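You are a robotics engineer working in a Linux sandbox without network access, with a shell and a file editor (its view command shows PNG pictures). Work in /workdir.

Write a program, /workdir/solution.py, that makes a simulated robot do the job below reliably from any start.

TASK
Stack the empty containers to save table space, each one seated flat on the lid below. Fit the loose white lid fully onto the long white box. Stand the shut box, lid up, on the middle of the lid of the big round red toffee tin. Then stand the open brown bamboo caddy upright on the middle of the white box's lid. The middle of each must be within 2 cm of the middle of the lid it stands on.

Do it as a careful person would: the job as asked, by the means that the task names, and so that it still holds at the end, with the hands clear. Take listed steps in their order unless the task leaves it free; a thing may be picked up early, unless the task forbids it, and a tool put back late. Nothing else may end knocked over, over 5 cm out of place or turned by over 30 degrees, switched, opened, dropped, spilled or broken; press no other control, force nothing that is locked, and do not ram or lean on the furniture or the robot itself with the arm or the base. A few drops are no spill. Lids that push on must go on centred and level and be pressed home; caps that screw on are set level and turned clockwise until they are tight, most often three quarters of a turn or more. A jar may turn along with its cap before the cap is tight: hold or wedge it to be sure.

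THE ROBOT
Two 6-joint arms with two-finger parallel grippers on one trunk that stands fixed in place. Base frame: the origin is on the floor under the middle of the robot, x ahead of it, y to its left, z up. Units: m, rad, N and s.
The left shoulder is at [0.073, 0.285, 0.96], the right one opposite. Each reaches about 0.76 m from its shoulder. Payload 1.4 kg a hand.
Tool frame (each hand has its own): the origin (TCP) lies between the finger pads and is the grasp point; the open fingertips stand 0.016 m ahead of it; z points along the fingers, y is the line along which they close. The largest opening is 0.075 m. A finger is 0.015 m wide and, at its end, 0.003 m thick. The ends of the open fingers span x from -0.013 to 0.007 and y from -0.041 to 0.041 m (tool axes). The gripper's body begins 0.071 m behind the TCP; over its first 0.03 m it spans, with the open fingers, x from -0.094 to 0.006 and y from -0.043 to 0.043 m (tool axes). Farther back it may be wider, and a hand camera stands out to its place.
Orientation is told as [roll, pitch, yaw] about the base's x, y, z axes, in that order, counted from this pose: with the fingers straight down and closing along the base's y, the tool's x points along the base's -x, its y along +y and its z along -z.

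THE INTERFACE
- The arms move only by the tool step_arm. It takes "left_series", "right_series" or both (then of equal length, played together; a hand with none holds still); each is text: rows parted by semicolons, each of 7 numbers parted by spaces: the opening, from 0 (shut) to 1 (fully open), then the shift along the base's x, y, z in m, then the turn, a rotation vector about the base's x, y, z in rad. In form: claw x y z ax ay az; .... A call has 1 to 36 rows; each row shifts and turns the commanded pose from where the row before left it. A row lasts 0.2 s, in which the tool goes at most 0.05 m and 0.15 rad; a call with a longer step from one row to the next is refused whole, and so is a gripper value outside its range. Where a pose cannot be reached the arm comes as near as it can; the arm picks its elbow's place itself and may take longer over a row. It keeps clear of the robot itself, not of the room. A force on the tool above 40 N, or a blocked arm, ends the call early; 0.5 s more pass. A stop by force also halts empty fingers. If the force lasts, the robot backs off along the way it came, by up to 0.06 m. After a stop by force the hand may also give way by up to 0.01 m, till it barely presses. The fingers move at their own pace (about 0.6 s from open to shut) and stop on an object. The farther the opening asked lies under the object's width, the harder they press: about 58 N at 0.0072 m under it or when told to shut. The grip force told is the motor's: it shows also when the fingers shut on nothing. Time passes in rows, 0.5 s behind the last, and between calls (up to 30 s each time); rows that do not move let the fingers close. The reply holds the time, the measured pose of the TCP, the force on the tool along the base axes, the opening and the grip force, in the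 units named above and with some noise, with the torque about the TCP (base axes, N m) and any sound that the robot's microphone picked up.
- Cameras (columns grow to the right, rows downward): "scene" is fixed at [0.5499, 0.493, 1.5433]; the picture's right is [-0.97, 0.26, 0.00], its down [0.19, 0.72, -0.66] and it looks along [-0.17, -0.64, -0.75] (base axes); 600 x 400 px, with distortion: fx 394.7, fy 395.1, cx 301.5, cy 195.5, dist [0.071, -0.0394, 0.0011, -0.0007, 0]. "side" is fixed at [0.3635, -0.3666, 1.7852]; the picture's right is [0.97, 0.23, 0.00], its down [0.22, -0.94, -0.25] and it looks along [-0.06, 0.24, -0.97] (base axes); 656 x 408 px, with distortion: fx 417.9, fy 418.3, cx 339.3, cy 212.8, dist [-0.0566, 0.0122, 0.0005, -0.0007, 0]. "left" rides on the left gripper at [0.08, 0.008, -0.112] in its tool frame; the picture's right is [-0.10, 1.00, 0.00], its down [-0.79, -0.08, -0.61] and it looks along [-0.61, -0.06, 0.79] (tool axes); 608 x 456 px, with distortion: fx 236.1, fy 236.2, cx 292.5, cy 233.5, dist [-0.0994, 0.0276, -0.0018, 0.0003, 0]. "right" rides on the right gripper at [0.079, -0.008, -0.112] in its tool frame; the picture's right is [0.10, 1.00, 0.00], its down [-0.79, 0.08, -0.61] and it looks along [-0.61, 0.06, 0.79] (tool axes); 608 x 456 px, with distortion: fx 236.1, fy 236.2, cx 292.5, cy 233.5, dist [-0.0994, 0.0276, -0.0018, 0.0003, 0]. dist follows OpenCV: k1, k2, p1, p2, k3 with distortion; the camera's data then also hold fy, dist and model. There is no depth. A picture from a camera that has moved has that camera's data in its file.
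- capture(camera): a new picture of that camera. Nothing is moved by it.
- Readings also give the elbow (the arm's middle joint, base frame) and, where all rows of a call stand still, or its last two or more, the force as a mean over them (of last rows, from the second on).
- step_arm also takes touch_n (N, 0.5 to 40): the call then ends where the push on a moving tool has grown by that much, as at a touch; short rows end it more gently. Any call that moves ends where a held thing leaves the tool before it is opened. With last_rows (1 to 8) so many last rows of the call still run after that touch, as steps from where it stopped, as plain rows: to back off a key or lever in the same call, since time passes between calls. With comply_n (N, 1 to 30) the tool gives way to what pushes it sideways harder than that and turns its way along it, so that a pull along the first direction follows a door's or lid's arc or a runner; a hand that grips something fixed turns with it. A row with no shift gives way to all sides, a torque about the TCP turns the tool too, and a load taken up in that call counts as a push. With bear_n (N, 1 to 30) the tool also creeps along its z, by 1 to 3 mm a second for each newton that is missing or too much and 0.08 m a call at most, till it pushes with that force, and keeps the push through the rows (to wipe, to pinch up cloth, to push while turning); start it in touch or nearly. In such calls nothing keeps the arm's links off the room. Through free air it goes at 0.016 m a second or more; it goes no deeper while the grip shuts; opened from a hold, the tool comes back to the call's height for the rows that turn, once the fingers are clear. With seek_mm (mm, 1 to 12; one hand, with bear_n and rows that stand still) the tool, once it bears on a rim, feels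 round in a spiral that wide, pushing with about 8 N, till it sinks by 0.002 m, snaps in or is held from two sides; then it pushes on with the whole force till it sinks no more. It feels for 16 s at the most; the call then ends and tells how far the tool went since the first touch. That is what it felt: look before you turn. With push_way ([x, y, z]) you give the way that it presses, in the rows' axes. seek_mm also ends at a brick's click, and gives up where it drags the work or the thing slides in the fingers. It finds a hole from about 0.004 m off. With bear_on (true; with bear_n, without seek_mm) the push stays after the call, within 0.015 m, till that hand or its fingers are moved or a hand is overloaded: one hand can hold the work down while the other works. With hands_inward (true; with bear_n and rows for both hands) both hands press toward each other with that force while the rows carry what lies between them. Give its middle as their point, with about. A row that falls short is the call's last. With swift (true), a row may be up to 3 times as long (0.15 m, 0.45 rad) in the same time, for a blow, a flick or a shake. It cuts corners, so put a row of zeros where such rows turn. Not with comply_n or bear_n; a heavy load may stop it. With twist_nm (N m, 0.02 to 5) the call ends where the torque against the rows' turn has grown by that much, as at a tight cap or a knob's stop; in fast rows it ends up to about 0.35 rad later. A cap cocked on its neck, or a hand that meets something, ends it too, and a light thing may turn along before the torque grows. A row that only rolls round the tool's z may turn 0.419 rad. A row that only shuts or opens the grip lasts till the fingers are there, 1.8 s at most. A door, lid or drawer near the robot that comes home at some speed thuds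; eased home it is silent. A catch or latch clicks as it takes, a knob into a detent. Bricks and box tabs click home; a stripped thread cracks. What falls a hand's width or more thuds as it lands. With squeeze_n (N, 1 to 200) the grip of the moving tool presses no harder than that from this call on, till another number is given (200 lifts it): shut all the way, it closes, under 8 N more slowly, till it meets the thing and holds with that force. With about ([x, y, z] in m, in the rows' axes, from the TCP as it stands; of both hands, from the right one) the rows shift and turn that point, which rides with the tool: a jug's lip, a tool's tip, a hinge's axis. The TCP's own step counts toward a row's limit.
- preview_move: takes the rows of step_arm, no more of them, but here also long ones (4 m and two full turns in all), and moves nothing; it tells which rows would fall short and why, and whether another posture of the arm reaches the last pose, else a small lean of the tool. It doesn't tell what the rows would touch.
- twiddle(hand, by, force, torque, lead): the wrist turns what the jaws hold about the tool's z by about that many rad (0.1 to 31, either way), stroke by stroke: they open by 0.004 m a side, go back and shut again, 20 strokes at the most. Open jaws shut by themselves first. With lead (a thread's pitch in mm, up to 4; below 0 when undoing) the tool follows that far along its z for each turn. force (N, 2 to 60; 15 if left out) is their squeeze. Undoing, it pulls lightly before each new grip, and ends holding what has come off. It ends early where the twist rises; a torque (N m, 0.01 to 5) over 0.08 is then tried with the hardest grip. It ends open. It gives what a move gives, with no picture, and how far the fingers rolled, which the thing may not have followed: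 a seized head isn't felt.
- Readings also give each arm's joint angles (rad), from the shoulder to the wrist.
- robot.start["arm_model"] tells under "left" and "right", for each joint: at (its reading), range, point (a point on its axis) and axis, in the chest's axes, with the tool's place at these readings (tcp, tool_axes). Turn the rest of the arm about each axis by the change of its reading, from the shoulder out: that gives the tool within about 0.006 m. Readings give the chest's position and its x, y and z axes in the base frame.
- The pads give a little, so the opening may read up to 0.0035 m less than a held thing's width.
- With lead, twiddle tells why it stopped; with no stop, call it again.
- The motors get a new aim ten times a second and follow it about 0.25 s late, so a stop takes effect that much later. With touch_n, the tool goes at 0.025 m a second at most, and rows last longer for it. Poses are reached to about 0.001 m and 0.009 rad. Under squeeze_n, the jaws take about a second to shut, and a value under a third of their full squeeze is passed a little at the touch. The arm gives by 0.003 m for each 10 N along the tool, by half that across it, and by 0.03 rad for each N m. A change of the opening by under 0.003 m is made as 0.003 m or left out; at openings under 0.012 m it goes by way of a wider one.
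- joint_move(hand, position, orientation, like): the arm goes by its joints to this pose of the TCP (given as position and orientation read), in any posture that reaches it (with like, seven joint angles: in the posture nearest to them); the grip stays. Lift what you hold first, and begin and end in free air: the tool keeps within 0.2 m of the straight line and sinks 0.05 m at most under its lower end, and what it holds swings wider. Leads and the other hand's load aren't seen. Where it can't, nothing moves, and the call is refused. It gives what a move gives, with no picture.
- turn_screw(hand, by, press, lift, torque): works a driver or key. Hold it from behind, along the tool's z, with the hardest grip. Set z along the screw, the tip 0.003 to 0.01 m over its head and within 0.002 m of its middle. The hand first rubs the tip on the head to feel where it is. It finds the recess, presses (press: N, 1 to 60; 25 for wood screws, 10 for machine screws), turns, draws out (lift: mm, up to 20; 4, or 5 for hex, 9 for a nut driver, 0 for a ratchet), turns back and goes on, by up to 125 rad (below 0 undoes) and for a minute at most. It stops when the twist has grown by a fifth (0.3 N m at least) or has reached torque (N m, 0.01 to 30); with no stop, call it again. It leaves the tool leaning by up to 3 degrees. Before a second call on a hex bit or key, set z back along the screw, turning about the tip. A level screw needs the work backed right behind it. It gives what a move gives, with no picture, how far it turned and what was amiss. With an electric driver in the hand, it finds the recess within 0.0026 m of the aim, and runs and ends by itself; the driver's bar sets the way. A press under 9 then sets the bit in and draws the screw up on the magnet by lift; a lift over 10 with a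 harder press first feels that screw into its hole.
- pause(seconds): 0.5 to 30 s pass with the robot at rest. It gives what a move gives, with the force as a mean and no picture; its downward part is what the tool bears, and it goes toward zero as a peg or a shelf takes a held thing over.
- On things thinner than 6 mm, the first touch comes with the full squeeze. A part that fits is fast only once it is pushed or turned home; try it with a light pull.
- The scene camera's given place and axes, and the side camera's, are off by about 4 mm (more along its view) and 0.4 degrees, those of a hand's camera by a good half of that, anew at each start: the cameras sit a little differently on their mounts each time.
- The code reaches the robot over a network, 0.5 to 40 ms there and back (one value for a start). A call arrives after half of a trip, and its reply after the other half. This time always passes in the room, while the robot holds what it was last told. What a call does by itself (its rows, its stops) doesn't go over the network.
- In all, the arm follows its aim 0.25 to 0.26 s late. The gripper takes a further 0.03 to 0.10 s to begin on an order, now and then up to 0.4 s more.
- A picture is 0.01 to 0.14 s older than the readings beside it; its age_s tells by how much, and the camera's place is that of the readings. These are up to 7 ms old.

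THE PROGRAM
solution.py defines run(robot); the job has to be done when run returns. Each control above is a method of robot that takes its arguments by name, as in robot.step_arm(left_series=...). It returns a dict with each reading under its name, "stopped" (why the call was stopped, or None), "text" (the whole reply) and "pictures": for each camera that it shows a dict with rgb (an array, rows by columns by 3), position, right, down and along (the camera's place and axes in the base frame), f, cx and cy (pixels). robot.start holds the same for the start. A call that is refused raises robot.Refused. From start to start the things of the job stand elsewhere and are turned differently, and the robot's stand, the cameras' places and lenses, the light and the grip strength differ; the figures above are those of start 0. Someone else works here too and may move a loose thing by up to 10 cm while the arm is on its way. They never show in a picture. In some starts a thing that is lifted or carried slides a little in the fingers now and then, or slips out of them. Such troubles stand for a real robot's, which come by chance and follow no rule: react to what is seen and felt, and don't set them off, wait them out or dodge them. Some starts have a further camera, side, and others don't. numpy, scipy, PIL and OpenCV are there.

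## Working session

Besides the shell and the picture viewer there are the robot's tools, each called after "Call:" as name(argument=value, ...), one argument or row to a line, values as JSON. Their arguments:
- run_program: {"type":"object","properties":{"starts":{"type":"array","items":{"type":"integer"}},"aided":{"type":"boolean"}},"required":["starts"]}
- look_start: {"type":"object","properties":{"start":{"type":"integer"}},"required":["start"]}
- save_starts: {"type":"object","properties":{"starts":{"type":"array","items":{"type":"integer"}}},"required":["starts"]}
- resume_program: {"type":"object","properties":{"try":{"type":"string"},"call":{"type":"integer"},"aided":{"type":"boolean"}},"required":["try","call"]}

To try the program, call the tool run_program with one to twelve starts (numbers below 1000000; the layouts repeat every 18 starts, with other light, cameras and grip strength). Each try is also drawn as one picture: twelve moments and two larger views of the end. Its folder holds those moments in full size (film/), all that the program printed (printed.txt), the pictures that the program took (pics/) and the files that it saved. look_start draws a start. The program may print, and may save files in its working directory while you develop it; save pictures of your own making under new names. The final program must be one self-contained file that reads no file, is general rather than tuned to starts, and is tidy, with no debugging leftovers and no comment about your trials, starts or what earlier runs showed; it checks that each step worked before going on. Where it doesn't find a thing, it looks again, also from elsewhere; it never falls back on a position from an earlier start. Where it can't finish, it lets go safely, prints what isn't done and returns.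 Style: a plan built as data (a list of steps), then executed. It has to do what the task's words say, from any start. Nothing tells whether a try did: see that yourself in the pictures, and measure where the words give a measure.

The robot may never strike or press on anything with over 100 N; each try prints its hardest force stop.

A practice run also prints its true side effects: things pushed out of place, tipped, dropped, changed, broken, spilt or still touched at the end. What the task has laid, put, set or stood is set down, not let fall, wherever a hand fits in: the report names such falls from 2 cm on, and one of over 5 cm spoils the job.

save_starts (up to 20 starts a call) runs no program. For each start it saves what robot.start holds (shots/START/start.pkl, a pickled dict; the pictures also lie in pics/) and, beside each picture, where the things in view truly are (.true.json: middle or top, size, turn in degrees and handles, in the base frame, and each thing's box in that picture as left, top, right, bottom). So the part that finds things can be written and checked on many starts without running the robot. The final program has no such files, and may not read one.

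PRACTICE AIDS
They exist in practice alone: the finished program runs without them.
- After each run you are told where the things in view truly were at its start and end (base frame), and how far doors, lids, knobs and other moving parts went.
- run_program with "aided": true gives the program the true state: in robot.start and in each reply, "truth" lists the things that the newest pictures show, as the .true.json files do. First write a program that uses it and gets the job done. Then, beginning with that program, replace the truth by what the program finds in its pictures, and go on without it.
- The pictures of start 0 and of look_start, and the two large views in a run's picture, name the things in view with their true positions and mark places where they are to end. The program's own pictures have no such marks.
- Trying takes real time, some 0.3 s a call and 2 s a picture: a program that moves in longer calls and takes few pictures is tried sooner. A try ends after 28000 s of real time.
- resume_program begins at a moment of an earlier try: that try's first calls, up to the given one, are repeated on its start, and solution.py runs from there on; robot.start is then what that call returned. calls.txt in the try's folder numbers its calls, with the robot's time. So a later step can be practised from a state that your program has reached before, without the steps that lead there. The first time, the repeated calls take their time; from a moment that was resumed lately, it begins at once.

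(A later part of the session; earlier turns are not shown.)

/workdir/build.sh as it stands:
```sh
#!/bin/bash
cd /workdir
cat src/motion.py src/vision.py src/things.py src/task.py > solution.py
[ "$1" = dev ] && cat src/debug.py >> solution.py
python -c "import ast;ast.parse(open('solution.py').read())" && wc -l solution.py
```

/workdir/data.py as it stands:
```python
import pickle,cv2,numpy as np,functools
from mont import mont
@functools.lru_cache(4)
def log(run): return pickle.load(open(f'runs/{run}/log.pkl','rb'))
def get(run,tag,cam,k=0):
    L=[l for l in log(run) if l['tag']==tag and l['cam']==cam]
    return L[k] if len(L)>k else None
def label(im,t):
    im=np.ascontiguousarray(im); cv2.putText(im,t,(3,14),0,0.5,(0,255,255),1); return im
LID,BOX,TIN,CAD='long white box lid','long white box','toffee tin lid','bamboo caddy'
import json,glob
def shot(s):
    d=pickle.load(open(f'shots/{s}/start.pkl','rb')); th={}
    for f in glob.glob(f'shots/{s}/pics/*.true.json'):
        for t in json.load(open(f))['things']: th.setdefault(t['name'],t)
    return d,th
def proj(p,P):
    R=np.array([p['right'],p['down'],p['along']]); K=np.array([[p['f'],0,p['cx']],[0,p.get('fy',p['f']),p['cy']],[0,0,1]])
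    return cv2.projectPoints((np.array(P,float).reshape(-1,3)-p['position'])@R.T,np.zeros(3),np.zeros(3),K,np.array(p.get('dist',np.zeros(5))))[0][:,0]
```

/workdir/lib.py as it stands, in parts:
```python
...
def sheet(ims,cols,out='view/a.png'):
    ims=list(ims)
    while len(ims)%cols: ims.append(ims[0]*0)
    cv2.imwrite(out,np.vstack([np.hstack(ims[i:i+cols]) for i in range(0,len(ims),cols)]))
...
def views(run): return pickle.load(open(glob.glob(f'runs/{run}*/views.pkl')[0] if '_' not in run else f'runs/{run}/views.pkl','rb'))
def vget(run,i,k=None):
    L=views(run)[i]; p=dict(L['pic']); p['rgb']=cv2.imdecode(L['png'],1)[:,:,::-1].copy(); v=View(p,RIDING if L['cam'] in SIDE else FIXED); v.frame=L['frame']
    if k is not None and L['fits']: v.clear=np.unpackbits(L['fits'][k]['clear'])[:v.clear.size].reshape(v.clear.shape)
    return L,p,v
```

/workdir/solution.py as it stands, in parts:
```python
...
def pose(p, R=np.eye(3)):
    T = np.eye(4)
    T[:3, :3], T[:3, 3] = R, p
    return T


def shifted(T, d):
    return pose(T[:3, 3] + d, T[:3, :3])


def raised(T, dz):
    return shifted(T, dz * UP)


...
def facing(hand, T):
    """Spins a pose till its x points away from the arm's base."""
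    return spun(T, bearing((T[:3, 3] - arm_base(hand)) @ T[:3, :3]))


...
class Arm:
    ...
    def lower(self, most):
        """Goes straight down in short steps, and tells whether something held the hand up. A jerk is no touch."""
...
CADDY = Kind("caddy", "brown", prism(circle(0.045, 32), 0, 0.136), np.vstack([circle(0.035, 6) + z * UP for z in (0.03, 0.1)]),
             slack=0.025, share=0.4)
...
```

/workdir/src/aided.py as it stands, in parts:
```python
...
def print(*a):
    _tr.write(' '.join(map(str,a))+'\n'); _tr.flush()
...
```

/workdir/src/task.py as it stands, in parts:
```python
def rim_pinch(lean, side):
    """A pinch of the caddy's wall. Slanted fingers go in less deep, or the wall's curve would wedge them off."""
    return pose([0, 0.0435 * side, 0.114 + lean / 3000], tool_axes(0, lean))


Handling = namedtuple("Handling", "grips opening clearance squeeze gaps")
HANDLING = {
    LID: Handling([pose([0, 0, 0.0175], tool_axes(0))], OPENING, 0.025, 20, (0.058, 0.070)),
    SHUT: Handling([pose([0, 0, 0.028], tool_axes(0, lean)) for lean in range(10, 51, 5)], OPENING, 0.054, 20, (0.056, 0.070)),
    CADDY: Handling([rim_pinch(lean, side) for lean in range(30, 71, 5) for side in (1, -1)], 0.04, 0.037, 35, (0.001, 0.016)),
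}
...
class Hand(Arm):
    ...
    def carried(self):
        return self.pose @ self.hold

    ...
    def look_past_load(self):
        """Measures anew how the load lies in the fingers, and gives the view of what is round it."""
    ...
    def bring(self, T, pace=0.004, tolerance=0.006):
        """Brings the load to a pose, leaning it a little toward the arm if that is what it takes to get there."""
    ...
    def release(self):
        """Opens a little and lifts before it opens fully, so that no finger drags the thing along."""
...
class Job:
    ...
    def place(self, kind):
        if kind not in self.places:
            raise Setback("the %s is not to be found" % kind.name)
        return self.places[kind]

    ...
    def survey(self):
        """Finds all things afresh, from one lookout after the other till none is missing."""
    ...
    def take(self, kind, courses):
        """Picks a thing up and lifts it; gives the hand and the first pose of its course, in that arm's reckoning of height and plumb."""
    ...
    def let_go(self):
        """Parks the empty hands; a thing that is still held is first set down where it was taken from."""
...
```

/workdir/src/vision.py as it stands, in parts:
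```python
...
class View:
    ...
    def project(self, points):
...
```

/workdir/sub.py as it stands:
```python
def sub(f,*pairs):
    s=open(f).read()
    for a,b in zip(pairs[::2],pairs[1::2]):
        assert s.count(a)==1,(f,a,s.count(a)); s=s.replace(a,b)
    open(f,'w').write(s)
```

View /workdir/view/a.png

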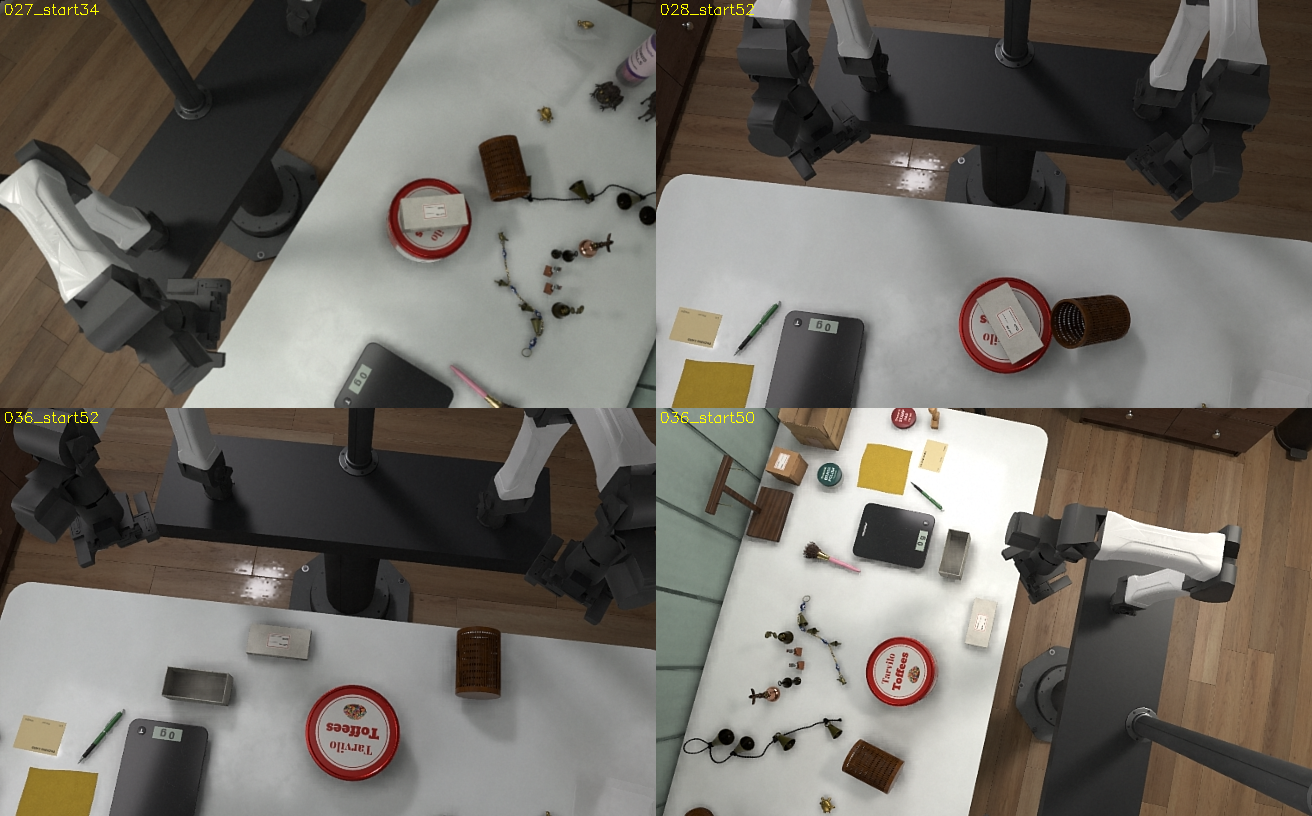

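```bash
cd /workdir && cat > s23.py <<'EOF'
from lib import *
import pickle,sys
ims=[]
for run in sys.argv[1:]:
    L=pickle.load(open(f'runs/{run}/views.pkl','rb'))
    n=0
    for i,l in enumerate(L):
        t=l['truth'].get('bamboo caddy')
        if not t or t['tilt']<45: continue
        n+=1
        if n>16 or (n>4 and l['cam']!='left'): continue
        _,p,v=vget(run,i); c=np.array(t['centre']); q=v.project(c); r=int(0.11*v.focal[0]/norm(c-v.eye))
        im=np.pad(p['rgb'][:,:,::-1],((300,300),(300,300),(0,0))); x,y=np.int32(q)+300
        if not(0<q[0]<600 and 0<q[1]<440): continue
        im=cv2.resize(im[y-r:y+r,x-r:x+r],(260,260),interpolation=cv2.INTER_CUBIC)
        ims.append(caption(np.uint8(255*(im/255.)**0.6),f"{run[:3]}{run[-2:]}#{i} {l['cam']}"))
sheet(ims,6)
EOF
python s23.py 027_start34 028_start52 036_start52 036_start50
```

```text
(no output)
```

View /workdir/view/a.png

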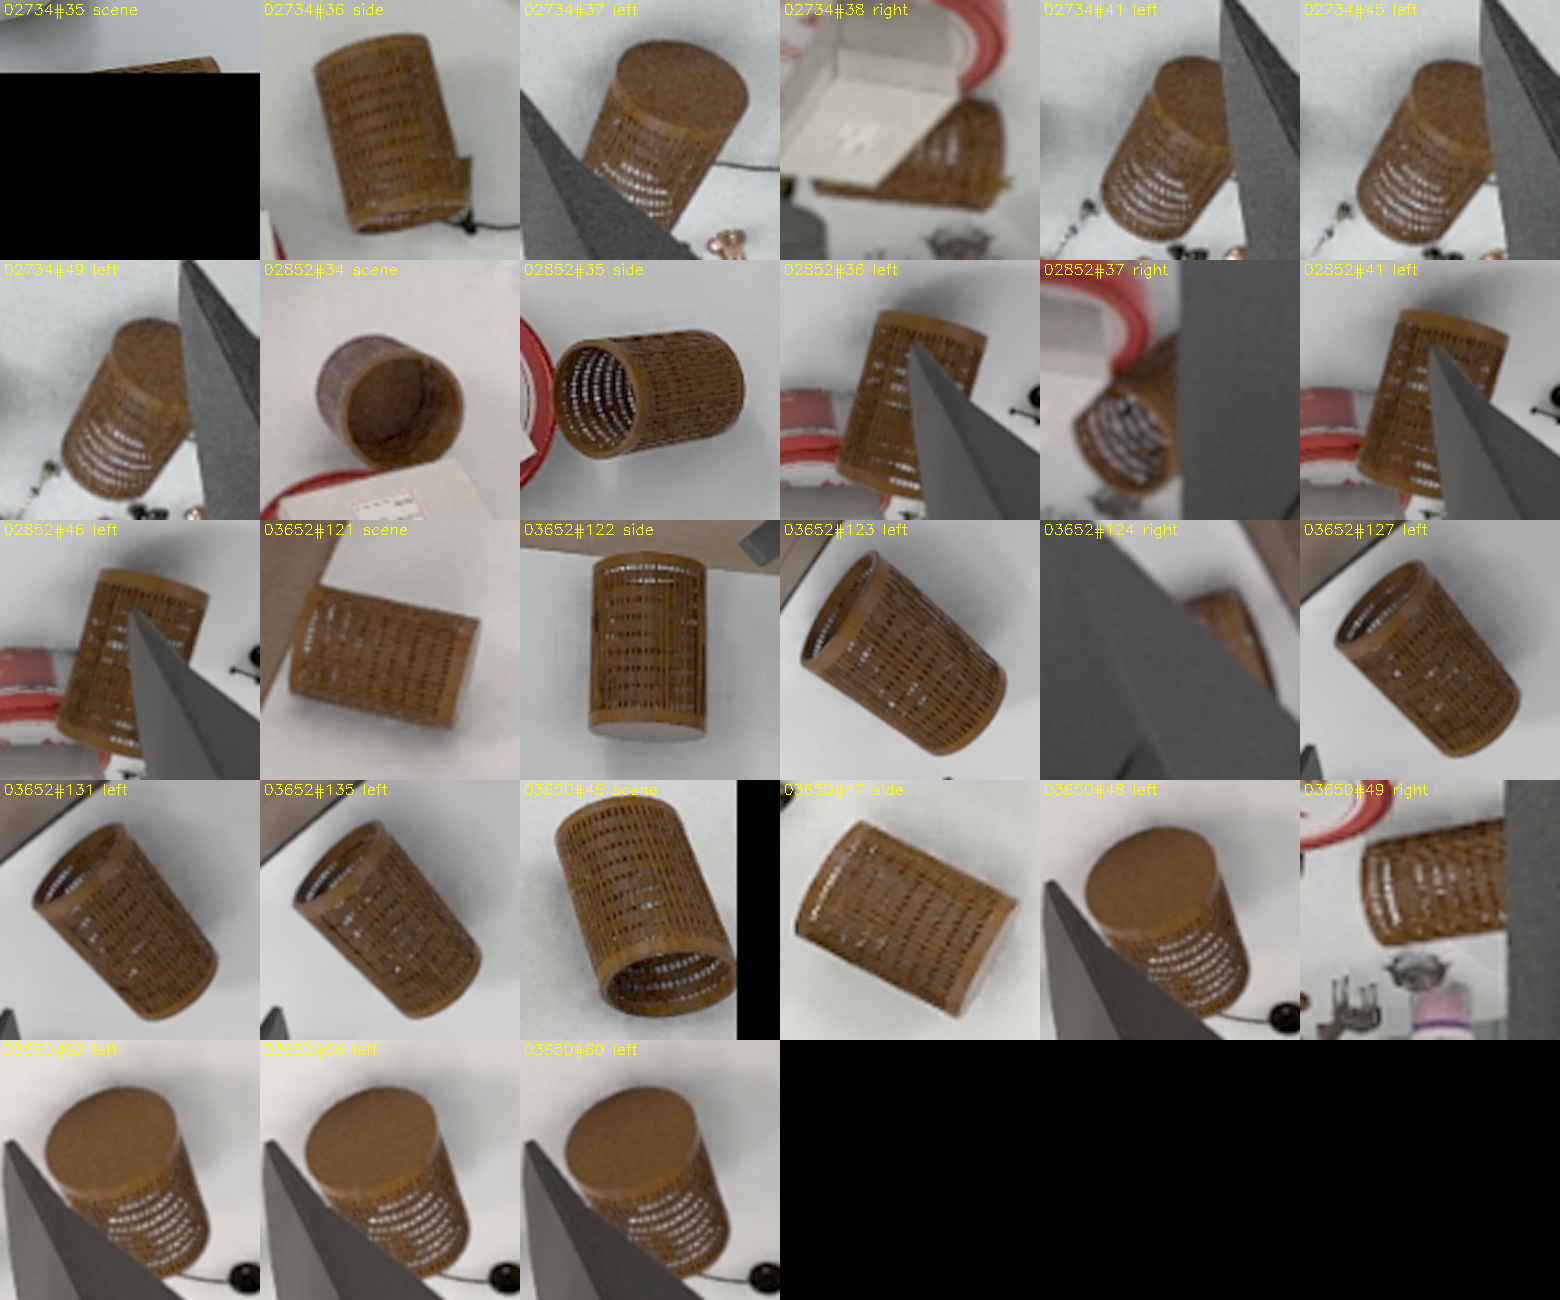

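```bash
cd /workdir && python - <<'EOF'
from sub import sub
sub('src/task.py','0.114 + lean / 3000','0.111 + lean / 3000','0.04, 0.037, 35, (0.001, 0.016)','0.04, 0.04, 20, (0.001, 0.016)')
EOF
cat > exp_cad.py <<'EOF'

def _run(robot):
    job=Job(robot); job.survey()
    out=open('grid.txt','w')
    home=facing('left',pose([0.48,0.3,0.75]))
    for lean in [42]+[50]*30:
        HANDLING[CADDY]=Handling([rim_pinch(lean,s) for s in (1,-1)],0.04,0.04,SQ,(0.001,0.02))
        job.tried.clear(); res=[]
        try:
            P=job.place(CADDY)
            hand,hover=job.take(CADDY,[[raised(home,0.168 if lean==50 else 0.04)]]); res.append(hand.gap)
            hand.bring(shifted(hover,[0,-0.08,0]),0.012,0.01); hand.bring(hover,0.012,0.01); res.append(hand.gap)
            hand.look_past_load(); res.append(_ST['truth']['bamboo caddy']['tilt'])
            P=pose(np.r_[home[:2,3],hand.taken_from[2,3]],hover[:3,:3])
            hand.bring(raised(P,0.02),0.02); hand.lower(0.045); hand.release(); job.places[CADDY]=P
        except Setback as e:
            res.append('DROP' if 'left the tool' in str(e) else str(e)[:20]); res.append('h %.3f'%(hand.carried[2,3]-0.75)); job.let_go(); job.survey()
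            t=_ST['truth']['bamboo caddy']; res+= [t['tilt'],t['centre'],'call',_ST['n']]
            if t['tilt']>20: job.places.pop(CADDY,0)
        print(*res,file=out); out.flush()
        if CADDY not in job.places or 'out of' in str(res): break
EOF
./build.sh dev >/dev/null && cat exp_cad.py >> solution.py; echo "SQ=16" >> solution.py
```

```text
(no output)
```

Call:
run_program(
  starts=[52,34,51,50,5,35],
  aided=true,
)

```text
start 52: the program ran to its end; ended at 710 s after 562 calls; force stops 0; side effects: caddy tipped; picture: runs/037_start52/film.png
truly, at the start (base frame, m): long white box middle [0.49, -0.283, 0.776], turned -90.0 degrees; toffee tin lid middle [0.55, 0.05, 0.82], turned -90.0 degrees; bamboo caddy middle [0.488, 0.331, 0.818], turned 13.0 degrees; long white box lid middle [0.37, -0.13, 0.759], turned -90.0 degrees; toffee tin middle [0.55, 0.05, 0.788], turned -90.0 degrees
truly, at the end (base frame, m): long white box middle [0.49, -0.283, 0.776], turned -90.0 degrees; toffee tin lid middle [0.55, 0.05, 0.82], turned -90.0 degrees; bamboo caddy middle [0.348, 0.345, 0.795], turned 70.0 degrees; long white box lid middle [0.37, -0.13, 0.759], turned -90.0 degrees; postal scale tare button middle [0.594, -0.385, 0.769], slid to -0.0 (shut 0.0, open 0.002); toffee tin middle [0.55, 0.05, 0.788], turned -90.0 degrees; pen middle [0.615, -0.475, 0.755], turned -30.0 degrees
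truly, parts that move: postal scale tare button slides from 0 (shut) to 2 (open) mm: -0 at the start, -0 to -0 on the way, -0 at the end; tiny string bell turns from 0 (shut) to 360 (open) degrees: 0.1 at the start, 0.1 to 0.1 on the way, 0.1 at the end; tiny chain bell turns from 0 (shut) to 360 (open) degrees: 0 at the start, 0 to 0 on the way, 0 at the end; small string bell turns from 0 (shut) to 360 (open) degrees: -3 at the start, -3 to -3 on the way, -3 at the end; small chain bell turns from 0 (shut) to 360 (open) degrees: -0.2 at the start, -0.2 to -0.2 on the way, -0.2 at the end; mini cow bell clip jaw turns from 0 (shut) to 32 (open) degrees: -0 at the start, -0 to -0 on the way, -0 at the end; mini cow bell clip turns from -55 (shut) to 55 (open) degrees: -0.6 at the start, -0.6 to -0.6 on the way, -0.6 at the end

start 34: the program crashed; ended at 34 s after 24 calls; force stops 0; side effects: none; picture: runs/037_start34/film.png
truly, at the start (base frame, m): long white box middle [0.49, -0.283, 0.776], turned -90.0 degrees; toffee tin lid middle [0.55, 0.05, 0.82], turned -90.0 degrees; bamboo caddy middle [0.488, 0.331, 0.818], turned 13.0 degrees; long white box lid middle [0.37, -0.13, 0.759], turned -90.0 degrees; toffee tin middle [0.55, 0.05, 0.788], turned -90.0 degrees; postal scale tare button middle [0.594, -0.385, 0.769], slid to -0.0 (shut 0.0, open 0.002); pen middle [0.615, -0.475, 0.755], turned -30.0 degrees
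truly, at the end (base frame, m): long white box middle [0.49, -0.283, 0.776], turned -90.0 degrees; toffee tin lid middle [0.55, 0.05, 0.82], turned -90.0 degrees; bamboo caddy middle [0.487, 0.323, 0.818], turned 13.0 degrees; long white box lid middle [0.37, -0.13, 0.759], turned -90.0 degrees; brass turtle middle [0.683, 0.461, 0.757], turned -50.0 degrees; tiny string bell middle [0.713, 0.254, 0.761], turned to 0.1 degrees (shut 0.0, open 360.0); large poly bag middle [0.663, 0.594, 0.752]; toffee tin middle [0.55, 0.05, 0.788], turned -90.0 degrees; tiny chain bell middle [0.725, 0.117, 0.756], turned to 0.0 degrees (shut 0.0, open 360.0); small string bell middle [0.841, 0.315, 0.764], turned to -3.0 degrees (shut 0.0, open 360.0); iron frog figurine middle [0.798, 0.59, 0.767], turned -120.0 degrees; postal scale tare button middle [0.594, -0.385, 0.769], slid to -0.0 (shut 0.0, open 0.002)
truly, parts that move: postal scale tare button slides from 0 (shut) to 2 (open) mm: -0 at the start, -0 to -0 on the way, -0 at the end; tiny string bell turns from 0 (shut) to 360 (open) degrees: 0.1 at the start, 0.1 to 0.1 on the way, 0.1 at the end; tiny chain bell turns from 0 (shut) to 360 (open) degrees: 0 at the start, 0 to 0 on the way, 0 at the end; small string bell turns from 0 (shut) to 360 (open) degrees: -3 at the start, -3 to -3 on the way, -3 at the end
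Traceback (most recent call last):
  File "solution.py", line 1101, in _run
    hand,hover=job.take(CADDY,[[raised(home,0.168 if lean==50 else 0.04)]]); res.append(hand.gap)
               ~~~~~~~~^^^^^^^^^^^^^^^^^^^^^^^^^^^^^^^^^^^^^^^^^^^^^^^^^^^^
  File "solution.py", line 834, in take
    hand.rise()
    ~~~~~~~~~^^
  File "solution.py", line 635, in rise
    self.withdraw(raised(self.pose, max(0, self.cruise - self.carried[2, 3])))
    ~~~~~~~~~~~~~^^^^^^^^^^^^^^^^^^^^^^^^^^^^^^^^^^^^^^^^^^^^^^^^^^^^^^^^^^^^^
  File "solution.py", line 213, in withdraw
    self.reach(within_reach(self.name, goal), 0.01)
    ~~~~~~~~~~^^^^^^^^^^^^^^^^^^^^^^^^^^^^^^^^^^^^^
  File "solution.py", line 202, in reach
    self.glide(goal, pace)
    ~~~~~~~~~~^^^^^^^^^^^^
  File "solution.py", line 194, in glide
    self.follow([inverse_kinematics(self.name, T)[0] for T in between(self.pose, goal, self.timing(goal, pace))], touching)
    ~~~~~~~~~~~^^^^^^^^^^^^^^^^^^^^^^^^^^^^^^^^^^^^^^^^^^^^^^^^^^^^^^^^^^^^^^^^^^^^^^^^^^^^^^^^^^^^^^^^^^^^^^^^^^^^^^^^^^^^
  File "solution.py", line 1064, in g
    out=f(s,*a,**k)
  File "solution.py", line 182, in follow
    self.play(steps)
    ~~~~~~~~~^^^^^^^
  File "solution.py", line 169, in play
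    raise Setback(reply["stopped"])
<run_path>.Setback: stopped in row 2 (left hand): the held thing left the tool; the commanded pose is now the measured one

During handling of the above exception, another exception occurred:

Traceback (most recent call last):
  File "solution.py", line 1088, in run
    try: _run(_Rob(robot))
         ~~~~^^^^^^^^^^^^^
  File "solution.py", line 1107, in _run
    res.append('DROP' if 'left the tool' in str(e) else str(e)[:20]); res.append('h %.3f'%(hand.carried[2,3]-0.75)); job.let_go(); job.survey()
                                                                                           ^^^^
UnboundLocalError: cannot access local variable 'hand' where it is not associated with a value

start 51: the program ran to its end; ended at 468 s after 372 calls; force stops 0; side effects: caddy tipped; caddy was dropped, not set down; picture: runs/037_start51/film.png
truly, at the start (base frame, m): long white box middle [0.519, -0.214, 0.776], turned -90.0 degrees; toffee tin lid middle [0.55, 0.0, 0.82], turned -90.0 degrees; bamboo caddy middle [0.424, 0.198, 0.818], turned 122.0 degrees; long white box lid middle [0.37, -0.18, 0.759], turned -90.0 degrees; toffee tin middle [0.55, 0.0, 0.788], turned -90.0 degrees; postal scale tare button middle [0.594, -0.435, 0.769], slid to -0.0 (shut 0.0, open 0.002); postal scale middle [0.68, -0.38, 0.759], turned -90.0 degrees
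truly, at the end (base frame, m): long white box middle [0.519, -0.214, 0.776], turned -90.0 degrees; toffee tin lid middle [0.55, 0.0, 0.82], turned -90.0 degrees; bamboo caddy middle [0.433, 0.587, 0.796], turned -21.0 degrees; long white box lid middle [0.37, -0.18, 0.759], turned -90.0 degrees; postal scale tare button middle [0.594, -0.435, 0.769], slid to -0.0 (shut 0.0, open 0.002)
truly, parts that move: postal scale tare button slides from 0 (shut) to 2 (open) mm: -0 at the start, -0 to -0 on the way, -0 at the end; tiny string bell turns from 0 (shut) to 360 (open) degrees: 0.1 at the start, 0.1 to 0.1 on the way, 0.1 at the end; tiny chain bell turns from 0 (shut) to 360 (open) degrees: 0 at the start, 0 to 0 on the way, 0 at the end; small chain bell clapper turns from -26 (shut) to 26 (open) degrees: 0 at the start, 0 to 0 on the way, 0 at the end; small chain bell turns from 0 (shut) to 360 (open) degrees: -0.2 at the start, -0.2 to -0.2 on the way, -0.2 at the end; small string bell turns from 0 (shut) to 360 (open) degrees: -3 at the start, -3 to -3 on the way, -3 at the end; mini cow bell clip jaw turns from 0 (shut) to 32 (open) degrees: -0 at the start, -0 to -0 on the way, -0 at the end; mini cow bell clip turns from -55 (shut) to 55 (open) degrees: -0.6 at the start, -0.6 to -0.6 on the way, -0.6 at the end

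start 50: the program ran to its end; ended at 869 s after 692 calls; force stops 0; side effects: caddy tipped; caddy was dropped, not set down; picture: runs/037_start50/film.png
truly, at the start (base frame, m): long white box middle [0.537, -0.357, 0.776], turned -90.0 degrees; toffee tin lid middle [0.6, 0.0, 0.82], turned -90.0 degrees; bamboo caddy middle [0.556, 0.181, 0.818], turned -141.0 degrees; long white box lid middle [0.42, -0.18, 0.759], turned -90.0 degrees; toffee tin middle [0.6, 0.0, 0.788], turned -90.0 degrees
truly, at the end (base frame, m): long white box middle [0.537, -0.357, 0.776], turned -90.0 degrees; toffee tin lid middle [0.6, 0.0, 0.82], turned -90.0 degrees; bamboo caddy middle [0.52, 0.433, 0.796], turned 166.0 degrees; long white box lid middle [0.42, -0.18, 0.759], turned -90.0 degrees
truly, parts that move: postal scale tare button slides from 0 (shut) to 2 (open) mm: -0 at the start, -0 to -0 on the way, -0 at the end; tiny string bell turns from 0 (shut) to 360 (open) degrees: 0.1 at the start, 0.1 to 0.1 on the way, 0.1 at the end; tiny chain bell turns from 0 (shut) to 360 (open) degrees: 0 at the start, 0 to 0 on the way, 0 at the end; small string bell turns from 0 (shut) to 360 (open) degrees: -3 at the start, -3 to -3 on the way, -3 at the end; small chain bell turns from 0 (shut) to 360 (open) degrees: -0.2 at the start, -0.2 to -0.2 on the way, -0.2 at the end; mini cow bell clip jaw turns from 0 (shut) to 32 (open) degrees: -0 at the start, -0 to -0 on the way, -0 at the end; mini cow bell clip jaw turns from 0 (shut) to 32 (open) degrees: -0 at the start, -0 to -0 on the way, -0 at the end; mini cow bell clip turns from -55 (shut) to 55 (open) degrees: -0.6 at the start, -0.6 to -0.6 on the way, -0.6 at the end

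start 5: the program ran to its end; ended at 336 s after 256 calls; force stops 0; side effects: caddy tipped; picture: runs/037_start5/film.png
truly, at the start (base frame, m): long white box middle [0.494, -0.354, 0.776], turned -90.0 degrees; toffee tin lid middle [0.55, 0.0, 0.82], turned -90.0 degrees; bamboo caddy middle [0.531, 0.211, 0.818], turned -15.0 degrees; long white box lid middle [0.37, -0.18, 0.759], turned -90.0 degrees; toffee tin middle [0.55, 0.0, 0.788], turned -90.0 degrees
truly, at the end (base frame, m): long white box middle [0.494, -0.354, 0.776], turned -90.0 degrees; toffee tin lid middle [0.55, 0.0, 0.82], turned -90.0 degrees; bamboo caddy middle [0.383, 0.312, 0.796], turned -97.0 degrees; long white box lid middle [0.37, -0.18, 0.759], turned -90.0 degrees; postal scale tare button middle [0.594, -0.435, 0.769], slid to -0.0 (shut 0.0, open 0.002)
truly, parts that move: postal scale tare button slides from 0 (shut) to 2 (open) mm: -0 at the start, -0 to -0 on the way, -0 at the end; tiny string bell turns from 0 (shut) to 360 (open) degrees: 0.1 at the start, 0.1 to 0.1 on the way, 0.1 at the end; tiny chain bell turns from 0 (shut) to 360 (open) degrees: 0 at the start, 0 to 0 on the way, 0 at the end; small string bell turns from 0 (shut) to 360 (open) degrees: -3 at the start, -3 to -3 on the way, -3 at the end; mini cow bell clip jaw turns from 0 (shut) to 32 (open) degrees: -0 at the start, -0 to -0 on the way, -0 at the end; small chain bell turns from 0 (shut) to 360 (open) degrees: -0.2 at the start, -0.2 to -0.2 on the way, -0.2 at the end; mini cow bell clip turns from -55 (shut) to 55 (open) degrees: -0.6 at the start, -0.6 to -0.6 on the way, -0.6 at the end; small chain bell clapper turns from -26 (shut) to 26 (open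) degrees: 0 at the start, 0 to 0 on the way, 0 at the end

start 35: the program ran to its end; ended at 473 s after 375 calls; force stops 0; side effects: caddy tipped; poly bag was pushed out of place; picture: runs/037_start35/film.png
truly, at the start (base frame, m): long white box middle [0.526, -0.383, 0.776], turned -90.0 degrees; toffee tin lid middle [0.55, -0.05, 0.82], turned -90.0 degrees; bamboo caddy middle [0.544, 0.176, 0.818], turned 156.0 degrees; long white box lid middle [0.37, -0.23, 0.759], turned -90.0 degrees; toffee tin middle [0.55, -0.05, 0.788], turned -90.0 degrees; postal scale tare button middle [0.594, -0.485, 0.769], slid to -0.0 (shut 0.0, open 0.002)
truly, at the end (base frame, m): long white box middle [0.526, -0.383, 0.776], turned -90.0 degrees; toffee tin lid middle [0.55, -0.05, 0.82], turned -90.0 degrees; bamboo caddy middle [0.604, 0.467, 0.797], turned -37.0 degrees; long white box lid middle [0.37, -0.23, 0.759], turned -90.0 degrees; postal scale tare button middle [0.594, -0.485, 0.769], slid to -0.0 (shut 0.0, open 0.002); toffee tin middle [0.55, -0.05, 0.788], turned -90.0 degrees
truly, parts that move: postal scale tare button slides from 0 (shut) to 2 (open) mm: -0 at the start, -0 to -0 on the way, -0 at the end; tiny string bell turns from 0 (shut) to 360 (open) degrees: 0.1 at the start, 0.1 to 0.1 on the way, 0.1 at the end; tiny chain bell turns from 0 (shut) to 360 (open) degrees: 0 at the start, 0 to 0 on the way, 0 at the end; small string bell turns from 0 (shut) to 360 (open) degrees: -3 at the start, -3 to -3 on the way, -3 at the end; mini cow bell clip jaw turns from 0 (shut) to 32 (open) degrees: -0 at the start, -0 to -0 on the way, -0 at the end; mini cow bell clip turns from -55 (shut) to 55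 (open) degrees: -0.6 at the start, -0.6 to -0.6 on the way, -0.6 at the end; small chain bell turns from 0 (shut) to 360 (open) degrees: -0.2 at the start, -0.2 to -0.2 on the way, -0.2 at the end
```

```bash
cd /workdir && for f in runs/037*/grid.txt; do echo $f $(wc -l < $f) tilts: $(grep -v " h " $f | cut -d' ' -f3); grep -n " h " $f; done
```

```text
runs/037_start34/grid.txt 0 tilts:
runs/037_start35/grid.txt 9 tilts: 1 1 3 1 1 1 1
2:DROP h 0.070 0 [0.482, 0.324, 0.818] call 87
9:0.0062 0.0062 14 DROP h 0.052 90 [0.604, 0.467, 0.797] call 375
runs/037_start5/grid.txt 6 tilts: 1 1 2 2 1
6:0.0062 0.0062 1 DROP h 0.018 90 [0.383, 0.312, 0.796] call 256
runs/037_start50/grid.txt 19 tilts: 1 1 1 1 1 1 0 0 1 1 0 3 1 1 0 1 1
16:0.007 0.007 3 DROP h 0.036 0 [0.481, 0.268, 0.818] call 594
19:DROP h 0.114 90 [0.52, 0.433, 0.796] call 692
runs/037_start51/grid.txt 9 tilts: 2 1 2 3 1 0 1 2
9:DROP h 0.127 90 [0.433, 0.587, 0.796] call 372
runs/037_start52/grid.txt 14 tilts: 1 9 4 2 1 1 1 1 2 2 1
3:DROP h 0.066 0 [0.49, 0.327, 0.818] call 120
11:DROP h 0.073 0 [0.5, 0.319, 0.818] call 423
14:0.0069 0.0063 3 DROP h 0.030 91 [0.348, 0.345, 0.795] call 562
```

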